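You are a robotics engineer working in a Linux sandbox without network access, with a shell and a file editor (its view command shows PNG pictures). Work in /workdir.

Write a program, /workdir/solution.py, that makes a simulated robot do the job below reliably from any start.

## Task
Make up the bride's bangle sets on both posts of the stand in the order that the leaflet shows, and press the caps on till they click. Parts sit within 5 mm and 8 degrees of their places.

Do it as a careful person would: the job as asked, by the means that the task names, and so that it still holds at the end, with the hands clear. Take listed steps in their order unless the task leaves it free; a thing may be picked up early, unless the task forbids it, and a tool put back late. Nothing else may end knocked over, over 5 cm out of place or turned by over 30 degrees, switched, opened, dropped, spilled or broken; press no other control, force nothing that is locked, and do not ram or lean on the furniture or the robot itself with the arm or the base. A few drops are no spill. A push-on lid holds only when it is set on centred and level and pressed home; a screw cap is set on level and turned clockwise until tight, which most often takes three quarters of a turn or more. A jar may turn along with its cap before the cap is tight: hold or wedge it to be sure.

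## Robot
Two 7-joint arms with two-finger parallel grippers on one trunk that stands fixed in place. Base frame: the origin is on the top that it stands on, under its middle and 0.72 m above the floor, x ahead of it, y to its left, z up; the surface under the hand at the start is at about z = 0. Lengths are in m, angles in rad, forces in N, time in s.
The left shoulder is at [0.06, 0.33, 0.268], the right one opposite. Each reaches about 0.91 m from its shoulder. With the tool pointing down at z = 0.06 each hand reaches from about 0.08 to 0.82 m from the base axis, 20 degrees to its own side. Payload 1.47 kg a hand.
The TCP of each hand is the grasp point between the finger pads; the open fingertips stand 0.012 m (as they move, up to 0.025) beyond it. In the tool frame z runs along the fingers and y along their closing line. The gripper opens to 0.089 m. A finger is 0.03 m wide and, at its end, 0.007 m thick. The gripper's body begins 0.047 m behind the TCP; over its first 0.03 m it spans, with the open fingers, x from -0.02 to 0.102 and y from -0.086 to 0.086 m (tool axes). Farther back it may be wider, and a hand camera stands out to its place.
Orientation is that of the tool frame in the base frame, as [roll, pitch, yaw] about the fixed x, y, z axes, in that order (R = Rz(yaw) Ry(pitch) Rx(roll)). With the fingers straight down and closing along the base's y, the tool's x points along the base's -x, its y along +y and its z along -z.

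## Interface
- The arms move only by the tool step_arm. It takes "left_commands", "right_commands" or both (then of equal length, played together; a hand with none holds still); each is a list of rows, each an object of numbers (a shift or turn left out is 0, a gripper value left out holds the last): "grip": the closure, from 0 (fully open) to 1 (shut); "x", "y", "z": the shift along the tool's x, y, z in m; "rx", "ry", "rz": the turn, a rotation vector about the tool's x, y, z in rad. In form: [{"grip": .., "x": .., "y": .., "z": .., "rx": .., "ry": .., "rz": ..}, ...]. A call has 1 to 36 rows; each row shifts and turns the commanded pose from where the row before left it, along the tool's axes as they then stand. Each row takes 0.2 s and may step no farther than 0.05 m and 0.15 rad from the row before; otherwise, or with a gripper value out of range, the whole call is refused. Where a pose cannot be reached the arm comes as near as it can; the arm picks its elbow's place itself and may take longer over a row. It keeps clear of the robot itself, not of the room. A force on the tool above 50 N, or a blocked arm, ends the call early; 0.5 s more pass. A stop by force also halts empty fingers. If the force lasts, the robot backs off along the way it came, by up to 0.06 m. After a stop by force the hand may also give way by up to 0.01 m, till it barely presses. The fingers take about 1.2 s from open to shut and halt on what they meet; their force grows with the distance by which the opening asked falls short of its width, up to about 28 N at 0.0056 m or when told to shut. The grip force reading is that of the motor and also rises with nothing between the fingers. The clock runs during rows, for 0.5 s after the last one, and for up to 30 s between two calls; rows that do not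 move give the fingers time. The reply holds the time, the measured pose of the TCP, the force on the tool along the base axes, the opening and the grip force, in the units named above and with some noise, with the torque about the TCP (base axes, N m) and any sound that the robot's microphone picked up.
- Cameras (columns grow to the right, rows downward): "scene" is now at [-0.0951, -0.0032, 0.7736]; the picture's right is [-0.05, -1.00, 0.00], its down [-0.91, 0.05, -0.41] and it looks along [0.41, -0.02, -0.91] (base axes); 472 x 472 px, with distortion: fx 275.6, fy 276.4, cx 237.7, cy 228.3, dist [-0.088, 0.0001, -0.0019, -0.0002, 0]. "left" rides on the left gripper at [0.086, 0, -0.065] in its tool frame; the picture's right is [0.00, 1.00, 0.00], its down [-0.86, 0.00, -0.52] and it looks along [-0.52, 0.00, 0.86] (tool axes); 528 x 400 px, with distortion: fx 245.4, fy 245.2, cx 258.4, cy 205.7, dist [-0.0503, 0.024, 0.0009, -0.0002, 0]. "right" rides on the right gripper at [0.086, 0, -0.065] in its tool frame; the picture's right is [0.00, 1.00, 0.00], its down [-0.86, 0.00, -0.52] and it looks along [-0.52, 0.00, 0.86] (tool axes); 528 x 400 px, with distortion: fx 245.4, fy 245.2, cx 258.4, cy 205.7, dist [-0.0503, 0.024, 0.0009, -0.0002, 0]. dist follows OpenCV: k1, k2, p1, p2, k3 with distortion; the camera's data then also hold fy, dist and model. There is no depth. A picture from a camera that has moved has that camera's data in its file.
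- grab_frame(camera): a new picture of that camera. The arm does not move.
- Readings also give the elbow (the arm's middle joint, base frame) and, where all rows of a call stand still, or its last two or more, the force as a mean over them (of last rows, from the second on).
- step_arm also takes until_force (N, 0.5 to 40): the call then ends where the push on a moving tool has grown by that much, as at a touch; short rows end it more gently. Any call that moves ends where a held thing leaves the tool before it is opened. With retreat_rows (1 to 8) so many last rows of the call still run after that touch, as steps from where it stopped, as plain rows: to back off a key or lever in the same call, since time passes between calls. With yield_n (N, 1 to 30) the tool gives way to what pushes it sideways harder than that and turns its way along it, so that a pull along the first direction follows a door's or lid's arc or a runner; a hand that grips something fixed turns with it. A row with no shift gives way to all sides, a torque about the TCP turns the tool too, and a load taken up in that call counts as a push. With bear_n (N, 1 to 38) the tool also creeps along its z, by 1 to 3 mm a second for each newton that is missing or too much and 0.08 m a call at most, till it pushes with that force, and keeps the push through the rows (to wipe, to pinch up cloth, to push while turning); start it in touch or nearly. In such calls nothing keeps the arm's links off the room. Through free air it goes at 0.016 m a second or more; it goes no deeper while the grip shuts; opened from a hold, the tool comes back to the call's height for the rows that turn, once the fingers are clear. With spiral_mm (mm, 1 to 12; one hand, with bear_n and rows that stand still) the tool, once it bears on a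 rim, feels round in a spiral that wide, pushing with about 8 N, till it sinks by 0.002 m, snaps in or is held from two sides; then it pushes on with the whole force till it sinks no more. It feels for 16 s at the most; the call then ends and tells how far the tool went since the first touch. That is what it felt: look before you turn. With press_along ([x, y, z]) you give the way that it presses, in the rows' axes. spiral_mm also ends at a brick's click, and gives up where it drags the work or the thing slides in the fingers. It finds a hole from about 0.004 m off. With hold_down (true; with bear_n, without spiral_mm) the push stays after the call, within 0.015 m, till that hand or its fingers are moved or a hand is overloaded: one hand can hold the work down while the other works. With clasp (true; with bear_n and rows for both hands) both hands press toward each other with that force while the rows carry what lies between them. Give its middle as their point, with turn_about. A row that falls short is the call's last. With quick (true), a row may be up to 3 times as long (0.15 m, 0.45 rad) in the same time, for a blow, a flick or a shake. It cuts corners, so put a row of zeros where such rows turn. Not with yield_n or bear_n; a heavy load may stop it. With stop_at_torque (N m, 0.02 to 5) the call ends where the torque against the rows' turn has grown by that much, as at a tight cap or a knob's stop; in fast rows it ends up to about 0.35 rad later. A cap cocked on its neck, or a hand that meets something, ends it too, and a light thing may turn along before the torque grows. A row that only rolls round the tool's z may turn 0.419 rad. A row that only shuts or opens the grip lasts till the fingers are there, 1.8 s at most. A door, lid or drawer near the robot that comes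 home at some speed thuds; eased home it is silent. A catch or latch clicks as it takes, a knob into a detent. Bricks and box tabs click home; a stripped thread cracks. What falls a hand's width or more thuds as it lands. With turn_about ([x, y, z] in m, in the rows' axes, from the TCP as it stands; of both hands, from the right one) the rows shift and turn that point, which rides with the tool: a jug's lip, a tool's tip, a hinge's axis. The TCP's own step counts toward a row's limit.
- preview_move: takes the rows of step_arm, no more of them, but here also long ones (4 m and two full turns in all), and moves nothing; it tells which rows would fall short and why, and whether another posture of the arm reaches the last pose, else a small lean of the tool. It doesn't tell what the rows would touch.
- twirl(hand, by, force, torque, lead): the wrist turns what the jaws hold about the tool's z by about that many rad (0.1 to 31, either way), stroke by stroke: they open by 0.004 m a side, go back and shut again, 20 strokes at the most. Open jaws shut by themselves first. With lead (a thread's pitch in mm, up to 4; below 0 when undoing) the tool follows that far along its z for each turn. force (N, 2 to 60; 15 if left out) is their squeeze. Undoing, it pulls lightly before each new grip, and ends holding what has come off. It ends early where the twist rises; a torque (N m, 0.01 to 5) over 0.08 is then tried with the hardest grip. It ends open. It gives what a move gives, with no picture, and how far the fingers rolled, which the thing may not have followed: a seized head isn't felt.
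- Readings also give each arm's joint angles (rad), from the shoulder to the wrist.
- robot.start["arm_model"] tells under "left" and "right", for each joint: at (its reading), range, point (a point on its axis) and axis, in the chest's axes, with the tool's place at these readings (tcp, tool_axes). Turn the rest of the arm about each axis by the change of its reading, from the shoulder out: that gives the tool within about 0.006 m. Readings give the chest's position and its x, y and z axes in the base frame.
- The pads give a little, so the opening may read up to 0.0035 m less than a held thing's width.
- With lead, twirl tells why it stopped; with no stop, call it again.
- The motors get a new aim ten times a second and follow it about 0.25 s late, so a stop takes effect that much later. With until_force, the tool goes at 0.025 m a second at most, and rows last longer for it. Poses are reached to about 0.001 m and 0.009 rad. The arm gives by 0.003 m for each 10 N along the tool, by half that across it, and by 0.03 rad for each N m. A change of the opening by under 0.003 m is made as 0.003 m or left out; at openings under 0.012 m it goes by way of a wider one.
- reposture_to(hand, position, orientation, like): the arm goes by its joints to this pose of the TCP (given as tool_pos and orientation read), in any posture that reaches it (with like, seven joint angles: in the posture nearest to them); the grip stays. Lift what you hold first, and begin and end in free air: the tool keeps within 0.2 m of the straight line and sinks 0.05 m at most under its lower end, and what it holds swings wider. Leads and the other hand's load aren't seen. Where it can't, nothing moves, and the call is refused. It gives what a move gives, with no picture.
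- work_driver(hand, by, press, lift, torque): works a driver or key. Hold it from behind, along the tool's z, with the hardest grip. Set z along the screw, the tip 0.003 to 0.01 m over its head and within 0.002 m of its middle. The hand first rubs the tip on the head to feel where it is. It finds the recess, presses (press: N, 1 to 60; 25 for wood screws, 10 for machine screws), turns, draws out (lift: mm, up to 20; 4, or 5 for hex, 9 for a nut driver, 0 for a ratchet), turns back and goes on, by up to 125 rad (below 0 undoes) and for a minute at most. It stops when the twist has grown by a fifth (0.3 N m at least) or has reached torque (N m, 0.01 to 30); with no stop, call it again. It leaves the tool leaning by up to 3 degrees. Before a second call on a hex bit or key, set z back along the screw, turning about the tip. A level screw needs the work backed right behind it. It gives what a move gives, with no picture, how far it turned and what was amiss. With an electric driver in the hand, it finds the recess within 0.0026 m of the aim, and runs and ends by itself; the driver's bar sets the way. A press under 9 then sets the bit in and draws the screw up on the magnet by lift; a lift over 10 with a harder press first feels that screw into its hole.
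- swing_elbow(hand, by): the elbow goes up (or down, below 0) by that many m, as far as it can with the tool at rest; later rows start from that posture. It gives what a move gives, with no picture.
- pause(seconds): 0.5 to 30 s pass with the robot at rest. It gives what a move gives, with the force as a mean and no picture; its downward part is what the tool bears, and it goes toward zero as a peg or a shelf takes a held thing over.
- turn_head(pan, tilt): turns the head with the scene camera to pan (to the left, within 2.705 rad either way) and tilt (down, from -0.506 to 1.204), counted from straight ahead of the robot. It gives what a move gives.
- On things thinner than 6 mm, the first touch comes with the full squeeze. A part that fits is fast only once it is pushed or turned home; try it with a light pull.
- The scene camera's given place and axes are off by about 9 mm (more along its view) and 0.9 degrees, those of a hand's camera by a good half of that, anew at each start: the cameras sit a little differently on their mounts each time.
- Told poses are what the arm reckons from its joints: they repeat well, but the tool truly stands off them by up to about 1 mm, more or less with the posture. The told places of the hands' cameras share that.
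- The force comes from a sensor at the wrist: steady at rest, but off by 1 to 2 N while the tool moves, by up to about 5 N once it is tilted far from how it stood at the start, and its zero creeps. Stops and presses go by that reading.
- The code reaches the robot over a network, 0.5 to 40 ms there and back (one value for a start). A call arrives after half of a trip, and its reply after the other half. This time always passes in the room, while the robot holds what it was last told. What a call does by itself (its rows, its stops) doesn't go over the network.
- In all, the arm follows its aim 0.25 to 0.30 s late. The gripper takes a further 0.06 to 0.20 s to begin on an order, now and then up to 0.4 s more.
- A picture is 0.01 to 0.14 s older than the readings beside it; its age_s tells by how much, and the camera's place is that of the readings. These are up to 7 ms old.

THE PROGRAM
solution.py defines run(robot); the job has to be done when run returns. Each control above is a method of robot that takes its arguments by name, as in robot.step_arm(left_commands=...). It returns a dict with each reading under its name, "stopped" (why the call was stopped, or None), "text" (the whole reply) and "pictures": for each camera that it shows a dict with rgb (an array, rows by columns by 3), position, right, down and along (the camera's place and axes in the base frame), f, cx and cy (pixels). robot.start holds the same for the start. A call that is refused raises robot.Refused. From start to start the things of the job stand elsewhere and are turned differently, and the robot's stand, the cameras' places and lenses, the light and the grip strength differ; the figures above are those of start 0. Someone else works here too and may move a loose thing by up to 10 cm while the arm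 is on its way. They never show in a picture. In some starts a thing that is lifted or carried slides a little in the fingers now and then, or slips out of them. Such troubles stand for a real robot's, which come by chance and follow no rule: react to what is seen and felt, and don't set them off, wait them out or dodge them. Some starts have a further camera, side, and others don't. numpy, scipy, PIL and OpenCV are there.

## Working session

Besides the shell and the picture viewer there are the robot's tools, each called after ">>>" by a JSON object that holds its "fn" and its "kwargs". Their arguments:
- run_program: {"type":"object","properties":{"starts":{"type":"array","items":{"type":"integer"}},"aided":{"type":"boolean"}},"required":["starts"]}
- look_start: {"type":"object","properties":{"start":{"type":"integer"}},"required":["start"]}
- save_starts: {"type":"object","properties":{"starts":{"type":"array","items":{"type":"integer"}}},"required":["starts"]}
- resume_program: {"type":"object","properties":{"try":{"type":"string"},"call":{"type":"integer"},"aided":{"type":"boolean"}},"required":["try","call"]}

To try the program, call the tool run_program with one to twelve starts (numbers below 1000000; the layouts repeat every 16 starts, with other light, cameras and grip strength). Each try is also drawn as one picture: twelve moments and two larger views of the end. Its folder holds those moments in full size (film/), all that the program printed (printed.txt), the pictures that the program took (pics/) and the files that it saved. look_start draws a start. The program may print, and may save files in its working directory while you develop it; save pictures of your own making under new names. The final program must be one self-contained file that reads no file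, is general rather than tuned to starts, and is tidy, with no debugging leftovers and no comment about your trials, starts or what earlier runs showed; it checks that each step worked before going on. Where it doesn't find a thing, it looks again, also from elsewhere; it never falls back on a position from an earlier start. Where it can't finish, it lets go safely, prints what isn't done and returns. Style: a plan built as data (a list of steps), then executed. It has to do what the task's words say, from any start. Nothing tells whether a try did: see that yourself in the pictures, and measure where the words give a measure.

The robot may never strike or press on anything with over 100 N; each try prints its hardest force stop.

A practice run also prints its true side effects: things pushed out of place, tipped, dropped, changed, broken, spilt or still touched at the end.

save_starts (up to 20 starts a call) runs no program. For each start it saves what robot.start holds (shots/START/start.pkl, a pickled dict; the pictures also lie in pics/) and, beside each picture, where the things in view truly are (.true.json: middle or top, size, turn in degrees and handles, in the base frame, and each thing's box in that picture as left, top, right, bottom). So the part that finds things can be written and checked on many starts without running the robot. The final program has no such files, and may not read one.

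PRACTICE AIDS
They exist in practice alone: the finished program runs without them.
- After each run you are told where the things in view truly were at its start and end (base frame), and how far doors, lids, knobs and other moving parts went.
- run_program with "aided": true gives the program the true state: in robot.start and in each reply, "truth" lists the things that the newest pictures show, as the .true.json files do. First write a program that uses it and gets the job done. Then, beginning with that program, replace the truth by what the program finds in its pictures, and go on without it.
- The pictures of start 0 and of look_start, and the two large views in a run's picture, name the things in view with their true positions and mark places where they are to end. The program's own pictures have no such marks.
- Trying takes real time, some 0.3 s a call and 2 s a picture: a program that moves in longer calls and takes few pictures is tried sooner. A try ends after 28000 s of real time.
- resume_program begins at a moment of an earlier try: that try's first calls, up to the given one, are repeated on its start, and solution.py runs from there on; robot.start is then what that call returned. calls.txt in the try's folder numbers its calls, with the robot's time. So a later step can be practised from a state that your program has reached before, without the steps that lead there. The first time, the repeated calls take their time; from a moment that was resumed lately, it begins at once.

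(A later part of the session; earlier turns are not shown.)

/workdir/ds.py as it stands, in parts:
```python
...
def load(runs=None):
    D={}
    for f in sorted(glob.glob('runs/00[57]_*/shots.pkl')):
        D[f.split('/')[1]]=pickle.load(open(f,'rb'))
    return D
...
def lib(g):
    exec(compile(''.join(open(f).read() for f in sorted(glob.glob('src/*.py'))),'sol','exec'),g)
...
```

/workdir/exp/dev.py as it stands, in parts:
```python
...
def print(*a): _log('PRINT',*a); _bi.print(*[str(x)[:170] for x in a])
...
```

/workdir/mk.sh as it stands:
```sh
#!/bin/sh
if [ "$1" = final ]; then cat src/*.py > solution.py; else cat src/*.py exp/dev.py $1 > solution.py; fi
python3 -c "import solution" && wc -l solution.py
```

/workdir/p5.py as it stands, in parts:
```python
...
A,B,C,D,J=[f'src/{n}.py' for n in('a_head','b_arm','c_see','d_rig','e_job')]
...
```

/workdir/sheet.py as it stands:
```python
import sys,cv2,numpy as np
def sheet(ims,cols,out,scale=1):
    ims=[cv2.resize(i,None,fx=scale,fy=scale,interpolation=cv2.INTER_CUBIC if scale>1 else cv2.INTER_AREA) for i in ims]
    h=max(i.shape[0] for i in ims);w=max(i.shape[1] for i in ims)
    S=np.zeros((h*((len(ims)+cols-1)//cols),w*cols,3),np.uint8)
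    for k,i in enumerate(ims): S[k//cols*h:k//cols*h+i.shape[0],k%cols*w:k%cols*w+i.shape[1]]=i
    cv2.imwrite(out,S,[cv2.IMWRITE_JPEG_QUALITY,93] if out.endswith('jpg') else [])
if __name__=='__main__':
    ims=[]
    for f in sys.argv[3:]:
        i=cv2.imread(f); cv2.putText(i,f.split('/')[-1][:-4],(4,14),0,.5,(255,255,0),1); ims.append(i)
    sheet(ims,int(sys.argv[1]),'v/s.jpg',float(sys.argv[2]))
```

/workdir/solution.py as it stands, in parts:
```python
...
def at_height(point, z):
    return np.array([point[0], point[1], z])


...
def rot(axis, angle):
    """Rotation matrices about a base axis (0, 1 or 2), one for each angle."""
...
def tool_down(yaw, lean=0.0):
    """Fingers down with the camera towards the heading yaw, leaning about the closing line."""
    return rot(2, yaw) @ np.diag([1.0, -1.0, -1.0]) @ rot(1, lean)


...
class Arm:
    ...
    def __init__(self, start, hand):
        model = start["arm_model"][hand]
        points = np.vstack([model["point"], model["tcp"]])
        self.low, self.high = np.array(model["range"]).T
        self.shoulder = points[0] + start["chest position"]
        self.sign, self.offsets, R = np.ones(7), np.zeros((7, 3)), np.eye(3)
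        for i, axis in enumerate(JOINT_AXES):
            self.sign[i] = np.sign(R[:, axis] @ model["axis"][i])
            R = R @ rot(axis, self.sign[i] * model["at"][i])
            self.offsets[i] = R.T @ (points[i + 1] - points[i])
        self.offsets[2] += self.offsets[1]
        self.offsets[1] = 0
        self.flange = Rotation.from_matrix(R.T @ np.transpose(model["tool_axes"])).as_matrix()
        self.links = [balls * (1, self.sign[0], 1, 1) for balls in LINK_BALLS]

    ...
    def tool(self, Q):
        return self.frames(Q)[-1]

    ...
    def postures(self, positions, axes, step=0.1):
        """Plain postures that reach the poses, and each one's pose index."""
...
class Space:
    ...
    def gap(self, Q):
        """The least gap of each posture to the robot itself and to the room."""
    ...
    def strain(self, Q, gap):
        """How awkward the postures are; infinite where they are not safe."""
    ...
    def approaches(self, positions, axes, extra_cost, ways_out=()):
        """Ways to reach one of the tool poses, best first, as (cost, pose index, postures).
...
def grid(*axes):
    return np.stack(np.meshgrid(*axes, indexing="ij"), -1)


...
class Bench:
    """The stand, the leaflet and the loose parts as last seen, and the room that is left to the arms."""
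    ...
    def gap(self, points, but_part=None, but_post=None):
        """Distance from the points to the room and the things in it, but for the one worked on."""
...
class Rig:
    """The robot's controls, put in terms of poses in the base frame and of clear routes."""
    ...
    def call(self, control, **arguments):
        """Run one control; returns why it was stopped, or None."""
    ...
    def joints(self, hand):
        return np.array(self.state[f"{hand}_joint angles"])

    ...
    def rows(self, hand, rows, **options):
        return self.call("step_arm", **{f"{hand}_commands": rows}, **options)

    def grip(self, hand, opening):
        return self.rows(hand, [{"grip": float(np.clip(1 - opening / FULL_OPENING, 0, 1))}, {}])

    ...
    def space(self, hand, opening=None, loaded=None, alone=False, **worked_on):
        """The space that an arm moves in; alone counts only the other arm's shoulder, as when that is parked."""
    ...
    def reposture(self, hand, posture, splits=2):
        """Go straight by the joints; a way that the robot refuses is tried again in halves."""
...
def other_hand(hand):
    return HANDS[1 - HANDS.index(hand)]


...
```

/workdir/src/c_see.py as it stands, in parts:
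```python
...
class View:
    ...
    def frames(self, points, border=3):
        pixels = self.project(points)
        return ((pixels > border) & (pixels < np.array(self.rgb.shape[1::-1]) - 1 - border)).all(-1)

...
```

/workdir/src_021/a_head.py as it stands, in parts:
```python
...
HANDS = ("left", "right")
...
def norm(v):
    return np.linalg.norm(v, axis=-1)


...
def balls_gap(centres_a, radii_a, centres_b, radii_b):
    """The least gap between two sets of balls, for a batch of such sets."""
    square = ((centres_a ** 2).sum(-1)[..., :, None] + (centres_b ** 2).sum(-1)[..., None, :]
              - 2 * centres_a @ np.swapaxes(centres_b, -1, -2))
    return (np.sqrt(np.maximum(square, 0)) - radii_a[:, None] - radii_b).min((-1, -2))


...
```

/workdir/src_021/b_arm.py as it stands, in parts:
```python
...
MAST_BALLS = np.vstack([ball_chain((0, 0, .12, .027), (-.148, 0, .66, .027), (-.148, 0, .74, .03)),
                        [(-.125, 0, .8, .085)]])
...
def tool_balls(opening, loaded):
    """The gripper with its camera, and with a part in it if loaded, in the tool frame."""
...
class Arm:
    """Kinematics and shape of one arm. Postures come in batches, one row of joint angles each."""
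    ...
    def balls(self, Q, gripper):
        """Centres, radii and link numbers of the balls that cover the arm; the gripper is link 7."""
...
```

```bash
cd /workdir && ./mk.sh final
```

```text
1589 solution.py
```

```bash
cd /workdir && ls runs/027_start27035 runs/027_start27035/film runs/024_start27035/pics | head -40; ls shots | head -30 | tr '\n' ' '; cat > t33.py <<'E'
from ds import *
lib(globals())
st=pickle.load(open('shots/11/start.pkl','rb'))
A={h:Arm(st,h) for h in HANDS}
ql=np.array([1.028, 0.496, 0.117, 1.559, -0.063, 1.093, 0.106])
for q in ([1.049, -0.606, -0.068, 1.822, -0.271, 2.149, 0.365],[0.887, -0.614, 0.014, 1.82, -0.216, 2.135, 0.237]):
    q=np.array(q)
    c,r,l=A['right'].balls(q[None],tool_balls(.074,False)); c2,r2,l2=A['left'].balls(ql[None],tool_balls(.06,True))
    print([f[0][0].round(3).tolist() for f in A['right'].frames(q[None])])
    print('other',balls_gap(c,r,c2[0],r2),'mast',balls_gap(c,r,MAST_BALLS[:,:3],MAST_BALLS[:,3]),'top',(c[0,:,2]+r).max())
    for a in range(1,6): print(a,[float(balls_gap(c[:,l==b],r[l==b],c[:,l==a],r[l==a])[0].round(3)) for b in (6,7)])
print(A['right'].low,A['right'].high)
print([f[0][0].round(3).tolist() for f in A['left'].frames(ql[None])])
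E
python3 t33.py
```

```text
runs/024_start27035/pics:
000_left.json
000_left.png
000_right.json
000_right.png
000_scene.json
000_scene.png
000_side.json
000_side.png
001_left.json
001_left.png
002_right.json
002_right.png
007_left.json
007_left.png
010_left.json
010_left.png
014_left.json
014_left.png
017_left.json
017_left.png
021_left.json
021_left.png
024_left.json
024_left.png
029_right.json
029_right.png
033_right.json
033_right.png
036_right.json
036_right.png
040_right.json
040_right.png
043_right.json
043_right.png
047_right.json
047_right.png
050_right.json
050_right.png
054_right.json
0 1 10 11 12 13 14 15 16 17 18 19 2 20 21 22 23 24 25 26 27 28 29 3 30 31 39 4 41 42 [[0.06, -0.33, 0.268], [0.06, -0.33, 0.268], [0.06, -0.33, 0.268], [0.002, -0.439, 0.539], [0.168, -0.196, 0.73], [0.168, -0.196, 0.73], [0.22, -0.169, 0.622], [0.225, -0.214, 0.479]]
other [0.04] mast [0.22] top 0.7806137629022493
1 [0.343, 0.215]
2 [0.312, 0.22]
3 [0.263, 0.241]
4 [0.078, 0.129]
5 [-0.028, 0.069]
[[0.06, -0.33, 0.268], [0.06, -0.33, 0.268], [0.06, -0.33, 0.268], [-0.02, -0.427, 0.538], [0.161, -0.197, 0.732], [0.161, -0.197, 0.732], [0.216, -0.172, 0.625], [0.219, -0.213, 0.481]]
other [0.05] mast [0.21] top 0.7827772320723327
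1 [0.345, 0.215]
2 [0.313, 0.222]
3 [0.263, 0.251]
4 [0.078, 0.133]
5 [-0.028, 0.07]
[-3.05 -2.02 -3.05 -0.05 -3.05 -1.66 -3.05] [3.05 2.06 3.05 3.16 3.05 3.11 3.05]
[[0.06, 0.33, 0.268], [0.06, 0.33, 0.268], [0.06, 0.33, 0.268], [0.151, 0.168, 0.501], [0.291, -0.141, 0.411], [0.291, -0.141, 0.411], [0.321, -0.211, 0.314], [0.321, -0.21, 0.164]]
```

View /workdir/runs/027_start27035/film.png

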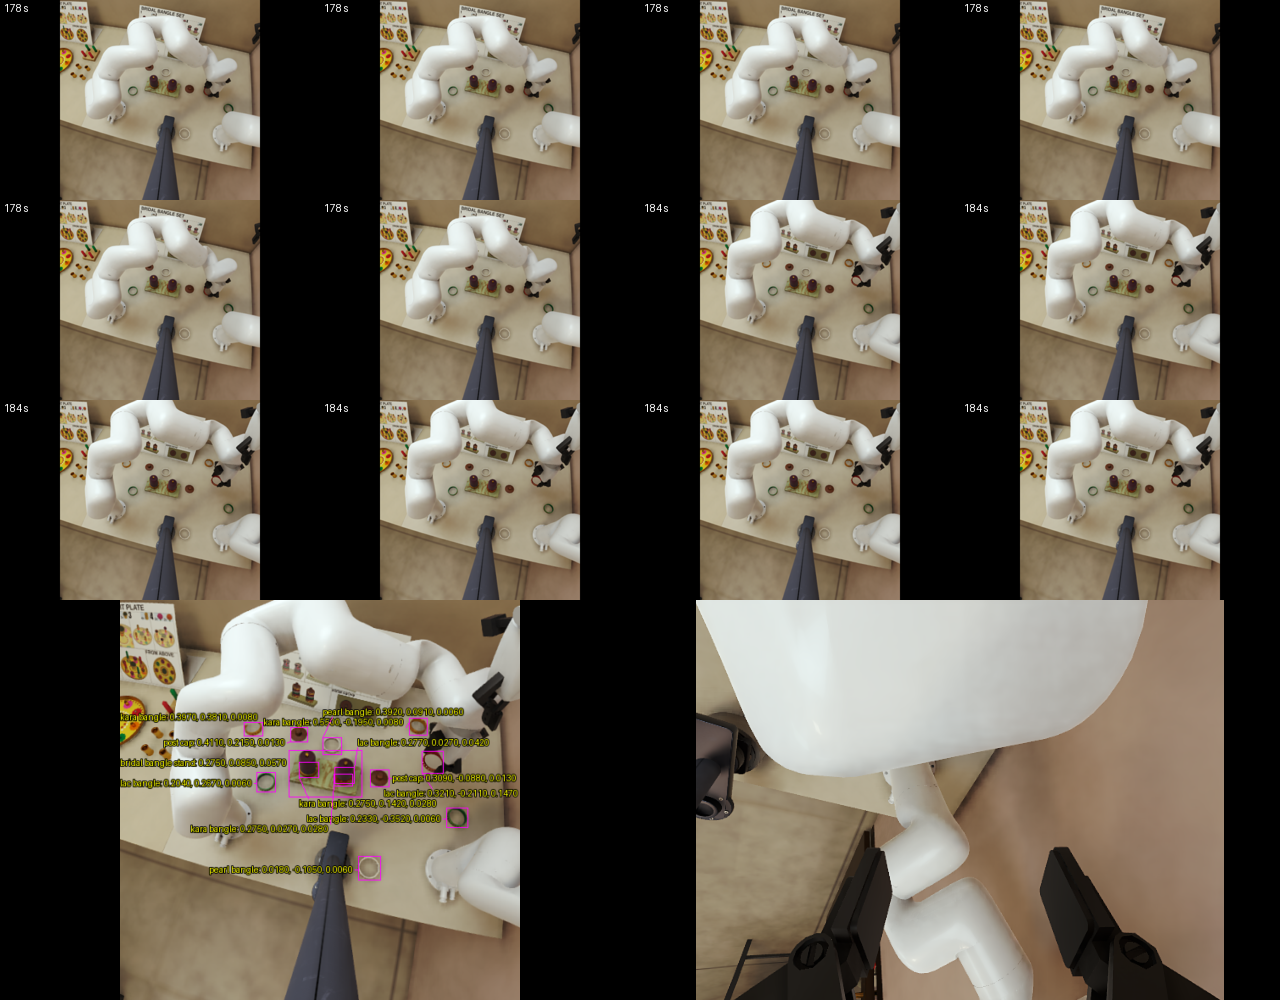

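```bash
cd /workdir && cat > exp/blk.py <<'E'

np.set_printoptions(precision=3,suppress=True,linewidth=200)
import pickle
def run(robot):
    st=robot.start
    if 'arm_model' not in st: st['arm_model']=pickle.load(open('/workdir/shots/11/start.pkl','rb'))['arm_model']
    b=Bench(); b.middle=np.array([.275,.085,0]); b.posts=b.middle+np.array([[0,-.058,0],[0,.058,0]]); b.leaflet=np.array([.54,.135,-.05])
    rig=Rig(robot,b); arm=rig.arms['right']; space=rig.space('right')
    headings, reaches = grid(np.arange(-1.6, 1.7, 0.4), (0.24, 0.36)).reshape(-1, 2).T
    positions = at_height(arm.shoulder, 0.38) + rot(2, headings)[:, :, 0] * reaches[:, None]
    parks = space.approaches(positions, tool_down(headings), 0.3 * np.abs(headings))
    for c,k,(q,) in parks: print(round(c,1),headings[k].round(1),reaches[k],q,space.gap(q[None]))
    goal=max(parks,key=lambda p:headings[p[1]])[2][0]
    route=space.route(rig.joints('right'),goal)
    for q in route:
        Q=np.linspace(rig.joints('right'),q,12); c,r,l=arm.balls(Q,space.gripper)
        print('leg',q,arm.tool(q[None])[0],'other',balls_gap(c,r,*space.other_arm),'mast',balls_gap(c,r,MAST_BALLS[:,:3],MAST_BALLS[:,3]).min())
        try: rig.reposture('right',q)
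        except Trouble as t:
            print(t); print('\n'.join(l for l in rig.state['text'].split('\n') if 'chest' not in l)); break
        print('at',rig.joints('right'),rig.state['time_s'])
E
cat src/*.py exp/blk.py > solution.py
```

```text
(no output)
```

>>> {"fn": "resume_program", "kwargs": {"try": "024_start27035", "call": 135}}

```text
start 27035: the program ran to its end; ended at 184 s after 2 calls; force stops 0; side effects: bridal banglea is still touched; picture: runs/029_start27035/film.png
truly, at the start (base frame, m): kara bangle middle [0.076, 0.159, 0.008], turned 95.0 degrees; kara bangle middle [0.55, -0.195, 0.008], turned 126.0 degrees; lac bangle middle [0.164, -0.033, 0.006], turned 27.0 degrees; lac bangle middle [0.425, 0.482, 0.006], turned -176.0 degrees; lac bangle middle [0.233, -0.352, 0.006], turned 31.0 degrees; lac bangle middle [0.204, 0.267, 0.006], turned 141.0 degrees; pearl bangle middle [0.018, -0.105, 0.006], turned -30.0 degrees; pearl bangle middle [0.392, 0.091, 0.006], turned -115.0 degrees; lac bangle middle [0.321, -0.212, 0.006], turned -85.0 degrees; lac bangle middle [0.126, 0.513, 0.006], turned 29.0 degrees; kara bangle middle [0.397, 0.381, 0.008], turned -23.0 degrees; kara bangle middle [0.172, 0.085, 0.008], turned -103.0 degrees; post cap middle [0.411, 0.215, 0.013], turned 86.0 degrees; post cap middle [0.309, -0.088, 0.013], turned -82.0 degrees; candle middle [0.385, 0.645, 0.039], turned 180.0 degrees; candle middle [0.445, 0.645, 0.039], turned 180.0 degrees
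truly, at the end (base frame, m): kara bangle middle [0.275, 0.142, 0.028], turned 156.0 degrees; kara bangle middle [0.55, -0.195, 0.008], turned 126.0 degrees; lac bangle middle [0.277, 0.027, 0.042], turned 27.0 degrees; lac bangle middle [0.425, 0.482, 0.006], turned -176.0 degrees; lac bangle middle [0.233, -0.352, 0.006], turned 31.0 degrees; lac bangle middle [0.204, 0.267, 0.006], turned 141.0 degrees; pearl bangle middle [0.018, -0.105, 0.006], turned -30.0 degrees; pearl bangle middle [0.392, 0.091, 0.006], turned -115.0 degrees; lac bangle middle [0.321, -0.211, 0.147], turned -86.0 degrees; lac bangle middle [0.126, 0.513, 0.006], turned 29.0 degrees; kara bangle middle [0.397, 0.381, 0.008], turned -23.0 degrees; kara bangle middle [0.275, 0.027, 0.028], turned -62.0 degrees; post cap middle [0.411, 0.215, 0.013], turned 86.0 degrees; post cap middle [0.309, -0.088, 0.013], turned -82.0 degrees; bridal bangle stand middle [0.275, 0.085, 0.057], turned -90.0 degrees
0.5 -0.0 0.36 [-0.015 -0.382  0.011  1.983  0.004  1.541 -0.004] [0.024]
1.8 1.6 0.24 [ 0.193 -1.179  0.557  2.175  0.572  2.014 -0.904] [0.05]
3.7 1.6 0.36 [ 1.253 -0.4    0.265  1.981  0.102  1.547 -0.104] [0.008]
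leg [-0.05  -0.278 -0.084  1.749 -0.022  1.67  -0.133] [[ 0.435 -0.389  0.428]] other [0.055 0.06  0.065 0.071 0.076 0.082 0.087 0.093 0.099 0.104 0.11  0.116] mast 0.19265150220432928
at [-0.051 -0.279 -0.086  1.752 -0.021  1.669 -0.136] 181.2
leg [ 0.007 -1.111  0.338  1.833  0.294  1.914 -0.753] [[ 0.146 -0.15   0.543]] other [0.116 0.093 0.068 0.051 0.045 0.051 0.065 0.078 0.089 0.095 0.1   0.105] mast 0.09925288289855967
stopped (right hand): the arm was blocked; the commanded pose is now the measured one
time_s: 183.5
left_tool_pos: [0.3204, -0.2106, 0.1648]
left_orientation: [-3.142, 0.002, -1.054]
left_force: [-0.1, -0.4, 0.4]
left_wrist_torque: [0.05, -0.02, -0.01]
left_grip_width: 0.0614
left_finger_force: 21.1
left_joint angles: [1.028, 0.496, 0.117, 1.559, -0.063, 1.093, 0.106]
left_elbow: [0.1499, 0.1682, 0.5008]
right_tool_pos: [0.224, -0.2132, 0.4792]
right_orientation: [2.859, 0.117, 0.504]
right_force: [0.1, -0.1, 0.0]
right_wrist_torque: [0.04, 0.02, -0.02]
right_grip_width: 0.0739
right_finger_force: 0.0
right_joint angles: [1.059, -0.607, -0.066, 1.822, -0.276, 2.15, 0.363]
right_elbow: [0.0021, -0.4401, 0.5382]
the right forearm leant on something, up to 44 N
head pan, tilt: [0.248, 1.175]
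stops so far: 1
stopped (right hand): the arm was blocked; the commanded pose is now the measured one
```

```bash
cd /workdir && ./mk.sh final
```

```text
1589 solution.py
```

```bash
cd /workdir && grep -h REPOSTURE runs/01[0-9]_*/log.txt runs/020*/log.txt | cut -c1-330 | head -12; grep -l -E "another posture|refused|blocked" runs/*/printed.txt | tr '\n' ' '; cat > exp/selfc.py <<'E'

np.set_printoptions(precision=3,suppress=True,linewidth=200)
import pickle,time
def run(robot):
    b=Bench(); b.middle=np.array([.275,-.515,0]); b.posts=b.middle+np.array([[0,-.058,0],[0,.058,0]])
    rig=Rig(robot,b); rng=np.random.default_rng(int(abs(rig.joints('left')).sum()*1e3)); D=[]; t0=time.time()
    G=tool_balls(.074,False)
    for h in HANDS: rig.grip(h,.074)
    home={'left':np.array([0.,-0.6,0,1.9,0,1.84,0]),'right':np.array([0.,-0.6,0,1.9,0,1.84,0])}
    def go(h,q):
        (p,),(R,)=rig.arms[h].tool(q[None]); q0=rig.joints(h)
        try: s=rig.call("reposture_to",hand=h,position=p.tolist(),like=q.tolist(),orientation=Rotation.from_matrix(R).as_euler("xyz").tolist())
        except Trouble as t: res='refused '+str(t)
        else: res='ok' if np.abs(rig.joints(h)-q).max()<.1 and not s else 'other'
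        D.append((h,q0,q,rig.joints(h),rig.joints(other_hand(h)),res,[l for l in rig.state['text'].split('\n') if 'leant' in l])); return res=='ok'
    def sample(h,lo,hi):
        s=1 if h=='left' else -1
        while True:
            Q,_=rig.arms[h].postures((rng.uniform(lo,hi)*(1,s,1))[None],tool_down(rng.uniform(0,6.3,1),rng.uniform(-.2,.2)))
            if len(Q):
                sp=rig.space(h,alone=True); c=sp.strain(Q,sp.gap(Q))+rng.random(len(Q))*.3
                if c.min()<1.5: return Q[c.argmin()]
    def gaps(h,Q,qo):
        c,r,_=rig.arms[h].balls(Q,G); c2,r2,_=rig.arms[other_hand(h)].balls(qo[None],G); return balls_gap(c,r,c2[0],r2)
    try:
      while time.time()-t0<420:
        h=HANDS[rng.integers(2)]; o=other_hand(h)
        for k in (h,o): go(k,home[k])
        while True:
            qo=sample(o,(.15,-.22,.15),(.42,.15,.3))
            if gaps(o,np.linspace(home[o],qo,20),home[h]).min()>.1: break
        if not go(o,qo): continue
        for _ in range(3):
            for _ in range(200):
                Q=np.linspace(home[h],sample(h,(.08,-.15,.16),(.45,.3,.55)),200); g=gaps(h,Q,qo)
                if g.min()<.01 and rig.space(h,alone=True).gap(Q[::4]).min()>.02: break
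            else: break
            for level in (.085,.07,.06,.05,.04,.03,.02,.01):
                if not go(h,Q[np.argmax(g<level)]): break
            else: level=0
            print(level,D[-1][5][:7],end='; ')
            if not go(h,home[h]): break
    finally: pickle.dump(D,open('selfc.pkl','wb'))
E
cat src/*.py exp/selfc.py > solution.py
```

```text
 336.5  373 REPOSTURE left (0,) [ 0.55 -0.42 -0.34  1.98 -0.14  1.56  0.14] [ 0.64 -0.45 -0.48  1.98 -0.2   1.57  0.2 ] [ 0.55 -0.42 -0.34  1.98 -0.14  1.56  0.14] [ 1.58  0.52 -0.25  1.53  0.14  1.1   1.83] reposture_to was refused: it found no way there; nothing moved
 336.5  373 REPOSTURE left (1,) [ 0.52 -0.41 -0.24  1.98 -0.1   1.56  0.1 ] [ 0.64 -0.45 -0.48  1.98 -0.2   1.57  0.2 ] [ 0.55 -0.42 -0.34  1.98 -0.14  1.56  0.14] [ 1.58  0.52 -0.25  1.53  0.14  1.1   1.83] reposture_to was refused: it found no way there; nothing moved
 336.5  373 REPOSTURE left () [ 0.4  -0.38  0.    1.98  0.    1.54 -0.  ] [ 0.64 -0.45 -0.48  1.98 -0.2   1.57  0.2 ] [ 0.55 -0.42 -0.34  1.98 -0.14  1.56  0.14] [ 1.58  0.52 -0.25  1.53  0.14  1.1   1.83] reposture_to was refused: it found no way there; nothing moved
 336.5  374 REPOSTURE left (0,) [ 0.55 -0.42 -0.34  1.98 -0.14  1.56  0.14] [ 0.68 -0.47 -0.44  1.97 -0.2   1.58  0.21] [ 0.55 -0.42 -0.34  1.98 -0.14  1.56  0.14] [ 1.58  0.52 -0.25  1.53  0.14  1.1   1.83] reposture_to was refused: it found no way there; nothing moved
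 336.5  374 REPOSTURE left (1,) [ 0.55 -0.42 -0.34  1.98 -0.14  1.56  0.14] [ 0.82 -0.51 -0.54  1.97 -0.27  1.6   0.27] [ 0.55 -0.42 -0.34  1.98 -0.14  1.56  0.14] [ 1.58  0.52 -0.25  1.53  0.14  1.1   1.83] reposture_to was refused: it found no way there; nothing moved
 336.5  374 REPOSTURE left () [ 0.55 -0.42 -0.34  1.98 -0.14  1.56  0.14] [ 1.08 -0.6  -0.75  1.96 -0.39  1.64  0.4 ] [ 0.55 -0.42 -0.34  1.98 -0.14  1.56  0.14] [ 1.58  0.52 -0.25  1.53  0.14  1.1   1.83] reposture_to was refused: it found no way there; nothing moved
 336.5  375 REPOSTURE left (0,) [ 0.55 -0.42 -0.34  1.98 -0.14  1.56  0.14] [ 0.76 -0.52 -0.47  1.97 -0.25  1.61  0.26] [ 0.55 -0.42 -0.34  1.98 -0.14  1.56  0.14] [ 1.58  0.52 -0.25  1.53  0.14  1.1   1.83] reposture_to was refused: it found no way there; nothing moved
 336.5  375 REPOSTURE left (1,) [ 0.55 -0.42 -0.34  1.98 -0.14  1.56  0.14] [ 0.97 -0.62 -0.59  1.96 -0.36  1.66  0.37] [ 0.55 -0.42 -0.34  1.98 -0.14  1.56  0.14] [ 1.58  0.52 -0.25  1.53  0.14  1.1   1.83] reposture_to was refused: it found no way there; nothing moved
 336.5  375 REPOSTURE left () [ 0.55 -0.42 -0.34  1.98 -0.14  1.56  0.14] [ 1.4  -0.81 -0.85  1.94 -0.59  1.77  0.6 ] [ 0.55 -0.42 -0.34  1.98 -0.14  1.56  0.14] [ 1.58  0.52 -0.25  1.53  0.14  1.1   1.83] reposture_to was refused: it found no way there; nothing moved
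 267.6  304 REPOSTURE right (0,) [ 1.09  0.74  0.4   1.18 -0.29  1.33  1.26] [ 1.14  0.95  0.53  0.89 -0.43  1.39  1.55] [ 1.09  0.74  0.4   1.18 -0.29  1.33  1.26] [ 0.38 -0.4  -0.29  1.98 -0.11  1.55  0.12] reposture_to was refused: it found no way there; nothing moved
 267.6  304 REPOSTURE right (1,) [ 1.    0.53  0.31  1.48 -0.17  1.27  0.98] [ 1.14  0.95  0.53  0.89 -0.43  1.39  1.55] [ 1.09  0.74  0.4   1.18 -0.29  1.33  1.26] [ 0.38 -0.4  -0.29  1.98 -0.11  1.55  0.12] reposture_to was refused: it found no way there; nothing moved
 267.6  304 REPOSTURE right () [0.86 0.11 0.1  2.07 0.08 1.14 0.4 ] [ 1.14  0.95  0.53  0.89 -0.43  1.39  1.55] [ 1.09  0.74  0.4   1.18 -0.29  1.33  1.26] [ 0.38 -0.4  -0.29  1.98 -0.11  1.55  0.12] reposture_to was refused: it found no way there; nothing moved
runs/002_start1/printed.txt runs/003_start14/printed.txt runs/011_start46/printed.txt runs/014_start101/printed.txt runs/014_start110/printed.txt runs/014_start97/printed.txt runs/014_start99/printed.txt runs/024_start27035/printed.txt runs/027_start27035/printed.txt runs/028_start27035/printed.txt runs/029_start27035/printed.txt 
```

>>> {"fn": "run_program", "kwargs": {"starts": [9,7,25], "aided": true}}

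```text
start 9: the program ran to its end; ended at 624 s after 516 calls; force stops 0; side effects: none; picture: runs/030_start9/film.png
truly, at the start (base frame, m): kara bangle middle [0.229, -0.317, 0.008], turned -50.0 degrees; kara bangle middle [0.171, -0.577, 0.008], turned 97.0 degrees; lac bangle middle [0.109, -0.846, 0.006], turned 32.0 degrees; lac bangle middle [0.34, -0.113, 0.006], turned 24.0 degrees; lac bangle middle [0.251, -0.677, 0.006], turned 168.0 degrees; lac bangle middle [0.106, -0.225, 0.006], turned 48.0 degrees; pearl bangle middle [0.06, -0.629, 0.006], turned 133.0 degrees; pearl bangle middle [0.355, -0.212, 0.006], turned 159.0 degrees; lac bangle middle [0.264, -0.956, 0.006], turned 166.0 degrees; lac bangle middle [0.141, -0.069, 0.006], turned 96.0 degrees; kara bangle middle [0.385, -0.402, 0.008], turned -80.0 degrees; kara bangle middle [0.41, -0.644, 0.008], turned -56.0 degrees; post cap middle [0.156, -0.457, 0.013], turned -42.0 degrees; post cap middle [0.342, -0.773, 0.013], turned 101.0 degrees; candle middle [0.385, 0.045, 0.039], turned -180.0 degrees; candle middle [0.445, 0.045, 0.039], turned -180.0 degrees
truly, at the end (base frame, m): kara bangle middle [0.229, -0.317, 0.008], turned -50.0 degrees; kara bangle middle [0.171, -0.577, 0.008], turned 97.0 degrees; lac bangle middle [0.109, -0.846, 0.006], turned 32.0 degrees; lac bangle middle [0.34, -0.113, 0.006], turned 24.0 degrees; lac bangle middle [0.251, -0.677, 0.006], turned 168.0 degrees; lac bangle middle [0.106, -0.225, 0.006], turned 48.0 degrees; pearl bangle middle [0.06, -0.629, 0.006], turned 133.0 degrees; pearl bangle middle [0.355, -0.212, 0.006], turned 159.0 degrees; lac bangle middle [0.264, -0.956, 0.006], turned 166.0 degrees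; lac bangle middle [0.141, -0.069, 0.006], turned 96.0 degrees; kara bangle middle [0.385, -0.402, 0.008], turned -80.0 degrees; kara bangle middle [0.41, -0.644, 0.008], turned -56.0 degrees; post cap middle [0.156, -0.457, 0.013], turned -42.0 degrees; post cap middle [0.342, -0.773, 0.013], turned 101.0 degrees; candle middle [0.385, 0.045, 0.039], turned -180.0 degrees; candle middle [0.445, 0.045, 0.039], turned -180.0 degrees
0 ok; 0 ok; 0 ok; 0 ok; 0.01 refused; 0 ok; 0 ok; 0 ok; 0.07 other; 0.06 other; 0 ok; 0.07 other; 0.07 other; 0 ok; 0.01 refused; 0 ok; 0 ok; 0 ok; 0 ok; 0 ok; 0 ok; 0 ok; 0 ok; 0 ok; 0.085 other; 0.085 other; 0.07 other; 0.04 other; 0 ok; 0 ok; 0 ok; 0.05 other; 0 ok; 0 ok; 0 ok; 0 ok; 0 ok; 0 ok; 0 ok; 0.02 refused; 0 ok; 0 ok; 0 ok; 0 ok; 0.01 refused; 0 ok; 0.01 refused; 0.06 other; 0 ok; 0 ok; 0 ok; 0 ok; 0 ok; 0 ok; 0 ok; 0 ok; 0 ok;

start 7: the program ran to its end; ended at 640 s after 554 calls; force stops 0; side effects: none; picture: runs/030_start7/film.png
truly, at the start (base frame, m): kara bangle middle [0.13, -0.632, 0.008], turned -48.0 degrees; kara bangle middle [0.265, -0.862, 0.008], turned -53.0 degrees; lac bangle middle [0.213, -0.983, 0.006], turned -49.0 degrees; lac bangle middle [0.206, -0.278, 0.006], turned -48.0 degrees; lac bangle middle [0.436, -0.84, 0.006], turned 55.0 degrees; lac bangle middle [0.275, -0.391, 0.006], turned 108.0 degrees; pearl bangle middle [0.41, -0.658, 0.006], turned -48.0 degrees; pearl bangle middle [0.447, -0.337, 0.006], turned -3.0 degrees; lac bangle middle [0.485, -0.991, 0.006], turned 134.0 degrees; lac bangle middle [0.318, -0.142, 0.006], turned 175.0 degrees; kara bangle middle [0.386, -0.486, 0.008], turned -168.0 degrees; kara bangle middle [0.043, -0.951, 0.008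], turned -160.0 degrees; post cap middle [0.499, -0.246, 0.013], turned -50.0 degrees; post cap middle [0.135, -0.806, 0.013], turned 172.0 degrees; candle middle [0.385, -0.055, 0.039], turned -180.0 degrees; candle middle [0.445, -0.055, 0.039], turned -180.0 degrees
truly, at the end (base frame, m): kara bangle middle [0.13, -0.632, 0.008], turned -48.0 degrees; kara bangle middle [0.265, -0.862, 0.008], turned -53.0 degrees; lac bangle middle [0.213, -0.983, 0.006], turned -49.0 degrees; lac bangle middle [0.206, -0.278, 0.006], turned -48.0 degrees; lac bangle middle [0.436, -0.84, 0.006], turned 55.0 degrees; lac bangle middle [0.275, -0.391, 0.006], turned 108.0 degrees; pearl bangle middle [0.41, -0.658, 0.006], turned -48.0 degrees; pearl bangle middle [0.447, -0.337, 0.006], turned -3.0 degrees; lac bangle middle [0.485, -0.991, 0.006], turned 134.0 degrees; lac bangle middle [0.318, -0.142, 0.006], turned 175.0 degrees; kara bangle middle [0.386, -0.486, 0.008], turned -168.0 degrees; kara bangle middle [0.043, -0.951, 0.008], turned -160.0 degrees; post cap middle [0.499, -0.246, 0.013], turned -50.0 degrees; post cap middle [0.135, -0.806, 0.013], turned 172.0 degrees; candle ferrule middle [0.29, 0.015, 0.017], turned -180.0 degrees; candle middle [0.385, 0.005, 0.039], turned -180.0 degrees
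0.07 other; 0 ok; 0.01 refused; 0 ok; 0 ok; 0 ok; 0 ok; 0 ok; 0 ok; 0 ok; 0.05 other; 0.03 other; 0 ok; 0 ok; 0 ok; 0.01 refused; 0 ok; 0 ok; 0 ok; 0 ok; 0 ok; 0 ok; 0 ok; 0 ok; 0.07 other; 0 ok; 0.01 refused; 0 ok; 0 ok; 0.02 other; 0 ok; 0 ok; 0 ok; 0 ok; 0 ok; 0.02 other; 0 ok; 0.02 refused; 0 ok; 0 ok; 0 ok; 0 ok; 0 ok; 0 ok; 0 ok; 0 ok; 0 ok; 0 ok; 0 ok; 0 ok; 0 ok; 0 ok; 0 ok; 0 ok; 0 ok; 0 ok; 0 ok;

start 25: the program ran to its end; ended at 640 s after 522 calls; force stops 0; side effects: none; picture: runs/030_start25/film.png
truly, at the start (base frame, m): kara bangle middle [0.229, -0.317, 0.008], turned -50.0 degrees; kara bangle middle [0.171, -0.577, 0.008], turned 97.0 degrees; lac bangle middle [0.109, -0.846, 0.006], turned 32.0 degrees; lac bangle middle [0.34, -0.113, 0.006], turned 24.0 degrees; lac bangle middle [0.251, -0.677, 0.006], turned 168.0 degrees; lac bangle middle [0.106, -0.225, 0.006], turned 48.0 degrees; pearl bangle middle [0.06, -0.629, 0.006], turned 133.0 degrees; pearl bangle middle [0.355, -0.212, 0.006], turned 159.0 degrees; lac bangle middle [0.264, -0.956, 0.006], turned 166.0 degrees; lac bangle middle [0.141, -0.069, 0.006], turned 96.0 degrees; kara bangle middle [0.385, -0.402, 0.008], turned -80.0 degrees; kara bangle middle [0.41, -0.644, 0.008], turned -56.0 degrees; post cap middle [0.156, -0.457, 0.013], turned -42.0 degrees; post cap middle [0.342, -0.773, 0.013], turned 101.0 degrees; candle middle [0.445, 0.045, 0.039], turned -180.0 degrees; candle middle [0.385, 0.045, 0.039], turned -180.0 degrees
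truly, at the end (base frame, m): kara bangle middle [0.229, -0.317, 0.008], turned -50.0 degrees; kara bangle middle [0.171, -0.577, 0.008], turned 97.0 degrees; lac bangle middle [0.109, -0.846, 0.006], turned 32.0 degrees; lac bangle middle [0.34, -0.113, 0.006], turned 24.0 degrees; lac bangle middle [0.251, -0.677, 0.006], turned 168.0 degrees; lac bangle middle [0.106, -0.225, 0.006], turned 48.0 degrees; pearl bangle middle [0.06, -0.629, 0.006], turned 133.0 degrees; pearl bangle middle [0.355, -0.212, 0.006], turned 159.0 degrees; lac bangle middle [0.264, -0.956, 0.006], turned 166.0 degrees; lac bangle middle [0.141, -0.069, 0.006], turned 96.0 degrees; kara bangle middle [0.385, -0.402, 0.008], turned -80.0 degrees; kara bangle middle [0.41, -0.644, 0.008], turned -56.0 degrees; post cap middle [0.156, -0.457, 0.013], turned -42.0 degrees; post cap middle [0.342, -0.773, 0.013], turned 101.0 degrees; candle middle [0.385, 0.045, 0.039], turned -180.0 degrees; candle ferrule middle [0.29, 0.04, 0.017], turned -180.0 degrees
0 ok; 0 ok; 0 ok; 0 ok; 0.01 refused; 0.01 refused; 0 ok; 0 ok; 0.03 other; 0.02 other; 0.05 other; 0 ok; 0 ok; 0 ok; 0.01 refused; 0 ok; 0 ok; 0 ok; 0 ok; 0 ok; 0.02 other; 0.02 refused; 0 ok; 0 ok; 0.07 other; 0.01 refused; 0.01 refused; 0.04 other; 0.06 other; 0.04 other; 0 ok; 0.07 other; 0.01 refused; 0 ok; 0 ok; 0 ok; 0 ok; 0 ok; 0.07 other; 0.07 other; 0 ok; 0 ok; 0 ok; 0 ok; 0 ok; 0.01 refused; 0.05 other; 0 ok; 0 ok; 0 ok; 0 ok; 0.03 other; 0 ok; 0 ok; 0 ok; 0 ok; 0 ok;
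```

```bash
cd /workdir && ./mk.sh final
```

```text
1589 solution.py
```

```bash
cd /workdir && cat > t34.py <<'E'
from ds import *
lib(globals())
st=pickle.load(open('shots/9/start.pkl','rb'))
A={h:Arm(st,h) for h in HANDS}; G=tool_balls(.074,False)
D=sum((pickle.load(open(f,'rb')) for f in sorted(glob.glob('runs/030_*/selfc.pkl'))),[])
def pair(h,q,qo):
    c,r,l=A[h].balls(q[None],G); c2,r2,l2=A[other_hand(h)].balls(qo[None],G)
    g=norm(c[0][:,None]-c2[0])-r[:,None]-r2; i,j=np.unravel_index(g.argmin(),g.shape); return '%.3f %d-%d'%(g.min(),l[i],l2[j])
if __name__=='__main__':
  print(len(D))
  for h,q0,q,q1,qo,res,lean in D:
    if res=='other': print(h[0],q,q1-q,pair(h,q,qo),'->',pair(h,q1,qo),lean)
E
python3 t34.py
```

```text
1586
r [ 1.3   0.03 -0.36  1.79 -0.09  1.21 -2.22] [-0.29 -0.    0.3   0.   -0.01 -0.    0.01] 0.028 6-5 -> 0.028 6-5 []
r [ 1.64 -0.31 -0.58  2.01 -0.18  1.39 -1.61] [-0.1   0.02  0.08  0.    0.03 -0.01 -0.03] 0.018 7-6 -> 0.017 7-6 []
r [ 1.97 -0.14 -1.11  1.87 -0.09  1.27 -2.35] [-0.12  0.03  0.1   0.    0.03  0.   -0.03] 0.050 7-6 -> 0.049 7-6 []
l [0.82 0.05 0.22 1.5  0.02 1.68 0.5 ] [-0.09 -0.    0.1   0.01 -0.01 -0.    0.01] 0.021 7-5 -> 0.020 7-5 []
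l [ 0.96 -0.04 -0.13  1.87  0.08  1.4  -1.9 ] [-0.11 -0.    0.11  0.    0.    0.    0.  ] 0.069 7-7 -> 0.069 7-7 []
l [ 0.99  0.01 -0.3   1.27  0.09  1.89 -0.33] [-0.1 -0.   0.1  0.   0.  -0.   0. ] 0.037 7-6 -> 0.037 7-6 []
l [ 0.94 -0.11 -0.23  1.5  -0.08  1.63 -1.92] [-0.11  0.    0.1  -0.    0.01  0.   -0.01] 0.058 7-6 -> 0.058 7-6 []
l [ 1.25 -0.21 -0.56  2.    0.07  1.39  0.68] [-0.11  0.01  0.1   0.    0.02  0.   -0.03] 0.038 7-7 -> 0.038 7-7 []
r [ 0.82 -0.03 -0.05  1.65  0.07  1.57  0.64] [-0.13 -0.    0.13  0.    0.   -0.   -0.01] 0.069 7-6 -> 0.070 7-6 []
r [ 1.12  0.02 -0.47  1.59  0.13  1.57  1.11] [-0.13 -0.    0.13 -0.   -0.    0.    0.  ] 0.067 7-7 -> 0.068 7-7 []
l [ 1.49 -0.17 -0.67  1.53  0.04  1.68 -0.46] [-0.14  0.02  0.12 -0.    0.03  0.   -0.02] 0.069 7-6 -> 0.070 7-6 []
l [ 0.64  0.03  0.11  1.26 -0.14  1.95 -0.61] [-0.11 -0.    0.11  0.   -0.01  0.    0.01] 0.050 7-6 -> 0.049 7-6 []
r [ 0.69 -0.09 -0.13  1.7   0.04  1.53 -1.32] [-0.11  0.01  0.1  -0.01  0.01  0.01 -0.01] 0.030 7-6 -> 0.030 7-6 []
l [ 0.73  0.05 -0.09  1.74 -0.05  1.32 -1.26] [-0.12  0.    0.12 -0.01 -0.01  0.01  0.01] 0.069 7-7 -> 0.069 7-7 []
r [ 0.74 -0.08  0.14  1.34  0.05  1.91  0.91] [-0.1  -0.    0.09  0.    0.01 -0.   -0.01] 0.050 7-6 -> 0.050 7-6 []
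r [ 1.01 -0.21 -0.1   1.9  -0.05  1.44  1.12] [-0.11  0.    0.09 -0.    0.02 -0.   -0.02] 0.030 7-6 -> 0.030 7-6 []
r [ 1.03 -0.03 -0.26  1.85 -0.    1.43 -0.3 ] [-0.1   0.    0.1  -0.01  0.    0.    0.  ] 0.070 7-7 -> 0.070 7-7 []
r [0.58 0.11 0.18 1.52 0.11 1.59 0.99] [-0.09  0.    0.1   0.   -0.01 -0.    0.01] 0.020 4-6 -> 0.021 4-6 []
r [ 0.81 -0.09 -0.28  1.52  0.07  1.68  0.06] [-0.12  0.    0.11 -0.01  0.01  0.01 -0.01] 0.020 7-6 -> 0.021 7-6 []
l [ 1.66 -0.05 -0.74  2.07 -0.07  1.02  0.3 ] [-0.16  0.01  0.16  0.    0.01 -0.   -0.01] 0.176 6-7 -> 0.175 6-7 []
r [ 0.85  0.06  0.09  1.8  -0.1   1.34  1.83] [-0.11  0.01  0.11 -0.01 -0.    0.    0.  ] 0.066 7-7 -> 0.067 7-7 []
r [ 1.01 -0.15 -0.38  1.83 -0.02  1.36 -1.94] [-0.11  0.01  0.1  -0.    0.02  0.   -0.01] 0.058 7-6 -> 0.059 7-6 []
r [ 1.04 -0.03 -0.45  1.94  0.05  1.39 -0.15] [-0.13  0.    0.13  0.    0.    0.   -0.  ] 0.068 7-7 -> 0.067 7-7 []
l [ 1.02 -0.13 -0.23  1.31  0.05  1.97  1.02] [-0.11  0.01  0.09 -0.01  0.02  0.   -0.01] 0.068 7-5 -> 0.069 7-5 []
l [ 0.74  0.07 -0.04  1.62 -0.07  1.44  1.02] [-0.11  0.01  0.11 -0.01 -0.01  0.01  0.  ] 0.083 7-7 -> 0.082 7-7 []
l [ 0.75  0.13 -0.08  1.29  0.03  1.71 -0.23] [-0.1  -0.    0.12  0.   -0.01 -0.    0.01] 0.084 7-6 -> 0.083 7-6 []
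l [ 0.9   0.01 -0.15  1.33 -0.03  1.74  0.62] [-0.1  0.   0.1 -0.  -0.   0.   0. ] 0.067 7-6 -> 0.068 7-6 []
l [ 0.84 -0.04  0.05  1.28 -0.    1.96  0.07] [-0.1  0.   0.1 -0.   0.   0.   0. ] 0.038 7-6 -> 0.038 7-6 []
l [ 0.79 -0.19 -0.26  1.55  0.09  1.84 -1.27] [-0.1   0.01  0.08 -0.    0.02  0.   -0.02] 0.050 7-6 -> 0.050 7-6 []
l [ 1.47 -0.27 -0.6   1.84 -0.07  1.6   1.71] [-0.13  0.02  0.1  -0.    0.03  0.   -0.03] 0.059 7-6 -> 0.059 7-6 []
```

```bash
cd /workdir && cat > t35.py <<'E'
from t34 import *
a=np.array([-0.051,-0.279,-0.086,1.752,-0.021,1.669,-0.136]); g=np.array([0.007,-1.111,0.338,1.833,0.294,1.914,-0.753]); m=np.array([1.059, -0.607, -0.066, 1.822, -0.276, 2.15, 0.363])
ql=np.array([1.028, 0.496, 0.117, 1.559, -0.063, 1.093, 0.106])
arm=A['right']; (pg,),(Rg,)=arm.tool(g[None]); print(pg,Rotation.from_matrix(Rg).as_euler('xyz'))
for t in (.5,1,1.1,1.2,1.3,1.4,1.5,1.7,2):
    q=a+t*(m-a); (p,),(R,)=arm.tool(q[None]); c,r,l=arm.balls(q[None],G)
    print(t,q,p-pg,round(Rotation.from_matrix(R.T@Rg).magnitude(),2),pair('right',q,ql),'ymin %.3f'%(c[0,:,1]-r).min())
print([pair('right',q,ql) for q in np.linspace(a,g,10)])
print([(pair(h,q,qo)) for h,q0,q,q1,qo,res,lean in D if res.startswith('ref')])
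print([lean for *_,lean in D if lean])
E
python3 t35.py; cat > exp/selfd.py <<'E'

np.set_printoptions(precision=2,suppress=True,linewidth=200)
import pickle,time
def run(robot):
    b=Bench(); b.middle=np.array([.275,-.515,0]); b.posts=b.middle+np.array([[0,-.058,0],[0,.058,0]])
    rig=Rig(robot,b); rng=np.random.default_rng(int(abs(rig.joints('left')).sum()*1e3)); D=[]; t0=time.time()
    G=tool_balls(.074,False)
    for h in HANDS: rig.grip(h,.074)
    home={'left':np.array([0.,-0.6,0,1.9,0,1.84,0]),'right':np.array([0.,-0.6,0,1.9,0,1.84,0])}
    def go(h,q,tag=''):
        (p,),(R,)=rig.arms[h].tool(q[None]); e=Rotation.from_matrix(R).as_euler("xyz").tolist()
        if tag: rig.rows(h,[{}])
        q0=rig.joints(h); t=rig.state['time_s']
        try: res=str(rig.call("reposture_to",hand=h,position=p.tolist(),like=q.tolist(),orientation=e))
        except Trouble as tr: res='refused '+str(tr)
        D.append((h,q0,q,rig.joints(h),rig.joints(other_hand(h)),res,[l for l in rig.state['text'].split('\n') if 'leant' in l],rig.state['time_s']-t,tag)); return res=='None'
    def sample(h,lo,hi):
        s=1 if h=='left' else -1
        while True:
            Q,_=rig.arms[h].postures((rng.uniform(lo,hi)*(1,s,1))[None],tool_down(rng.uniform(0,6.3,1),rng.uniform(-.2,.2)))
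            if len(Q):
                sp=rig.space(h,alone=True); c=sp.strain(Q,sp.gap(Q))+rng.random(len(Q))*.3
                if c.min()<2.5: return Q[c.argmin()]
    def gaps(h,Q,qo):
        c,r,_=rig.arms[h].balls(Q,G); c2,r2,_=rig.arms[other_hand(h)].balls(qo[None],G); return balls_gap(c,r,c2[0],r2)
    a=np.array([-0.051,-0.279,-0.086,1.752,-0.021,1.669,-0.136]); g=np.array([0.007,-1.111,0.338,1.833,0.294,1.914,-0.753])
    for h in HANDS: go(h,home[h])
    for ql in (home['left'],np.array([1.028, 0.496, 0.117, 1.559, -0.063, 1.093, 0.106])):
        go('right',a); go('left',ql); go('right',g,'case'); print(D[-1][3],D[-1][5:8]); go('right',a)
    go('left',home['left'])
    try:
      while time.time()-t0<420:
        h=HANDS[rng.integers(2)]; o=other_hand(h)
        for k in (h,o): go(k,home[k])
        while True:
            qo=sample(o,(.15,-.22,.15),(.42,.15,.3))
            if gaps(o,np.linspace(home[o],qo,20),home[h]).min()>.1: break
        if not go(o,qo): continue
        for _ in range(12):
            for _ in range(60):
                q=sample(h,(0,-.15,.2),(.45,.5,.6)); Q=np.linspace(rig.joints(h),q,30); p,R=rig.arms[h].tool(Q)
                if gaps(h,Q,qo).min()>.03 and rig.space(h,alone=True).gap(Q).min()>.015 and R[:,2,2].max()<-.9 and norm(p - np.linspace(p[0], p[-1], len(p))).max() < 0.14 and p[:, 2].min() > min(p[0, 2], p[-1, 2]) - 0.035: break
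            else: break
            go(h,q,'long')
        for q in rig.space(h).route(rig.joints(h),home[h]) or [home[h]]: go(h,q)
    finally: pickle.dump(D,open('selfc.pkl','wb'))
E
cat src/*.py exp/selfd.py > solution.py
```

```text
[ 0.15 -0.15  0.54] [ 2.76 -0.24  1.2 ]
0.5 [ 0.5  -0.44 -0.08  1.79 -0.15  1.91  0.11] [ 0.19 -0.1  -0.09] 0.99 -0.021 7-6 ymin -0.478
1 [ 1.06 -0.61 -0.07  1.82 -0.28  2.15  0.36] [ 0.08 -0.06 -0.06] 0.78 0.043 7-6 ymin -0.520
1.1 [ 1.17 -0.64 -0.06  1.83 -0.3   2.2   0.41] [ 0.06 -0.07 -0.06] 0.74 0.061 7-6 ymin -0.527
1.2 [ 1.28 -0.67 -0.06  1.84 -0.33  2.25  0.46] [ 0.04 -0.07 -0.06] 0.7 0.069 7-6 ymin -0.533
1.3 [ 1.39 -0.71 -0.06  1.84 -0.35  2.29  0.51] [ 0.03 -0.08 -0.05] 0.66 0.078 7-5 ymin -0.537
1.4 [ 1.5  -0.74 -0.06  1.85 -0.38  2.34  0.56] [ 0.02 -0.09 -0.05] 0.62 0.087 7-5 ymin -0.539
1.5 [ 1.61 -0.77 -0.06  1.86 -0.4   2.39  0.61] [ 0.01 -0.1  -0.05] 0.58 0.097 7-5 ymin -0.541
1.7 [ 1.84 -0.84 -0.05  1.87 -0.45  2.49  0.71] [ 0.   -0.12 -0.04] 0.51 0.117 7-6 ymin -0.556
2 [ 2.17 -0.93 -0.05  1.89 -0.53  2.63  0.86] [ 0.01 -0.14 -0.04] 0.41 0.134 7-6 ymin -0.556
['0.116 7-6', '0.087 7-6', '0.059 7-6', '0.046 7-6', '0.050 7-6', '0.067 7-6', '0.082 7-6', '0.097 7-5', '0.099 7-5', '0.106 7-4']
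['0.009 7-7', '0.009 7-6', '0.010 6-6', '0.020 7-6', '0.009 7-6', '0.008 7-7', '0.008 7-6', '0.009 6-7', '0.007 7-7', '0.010 6-6', '0.009 7-7', '0.020 7-5', '0.010 6-5', '0.008 7-6', '0.019 7-6', '0.009 6-6', '0.009 7-6']
[]
```

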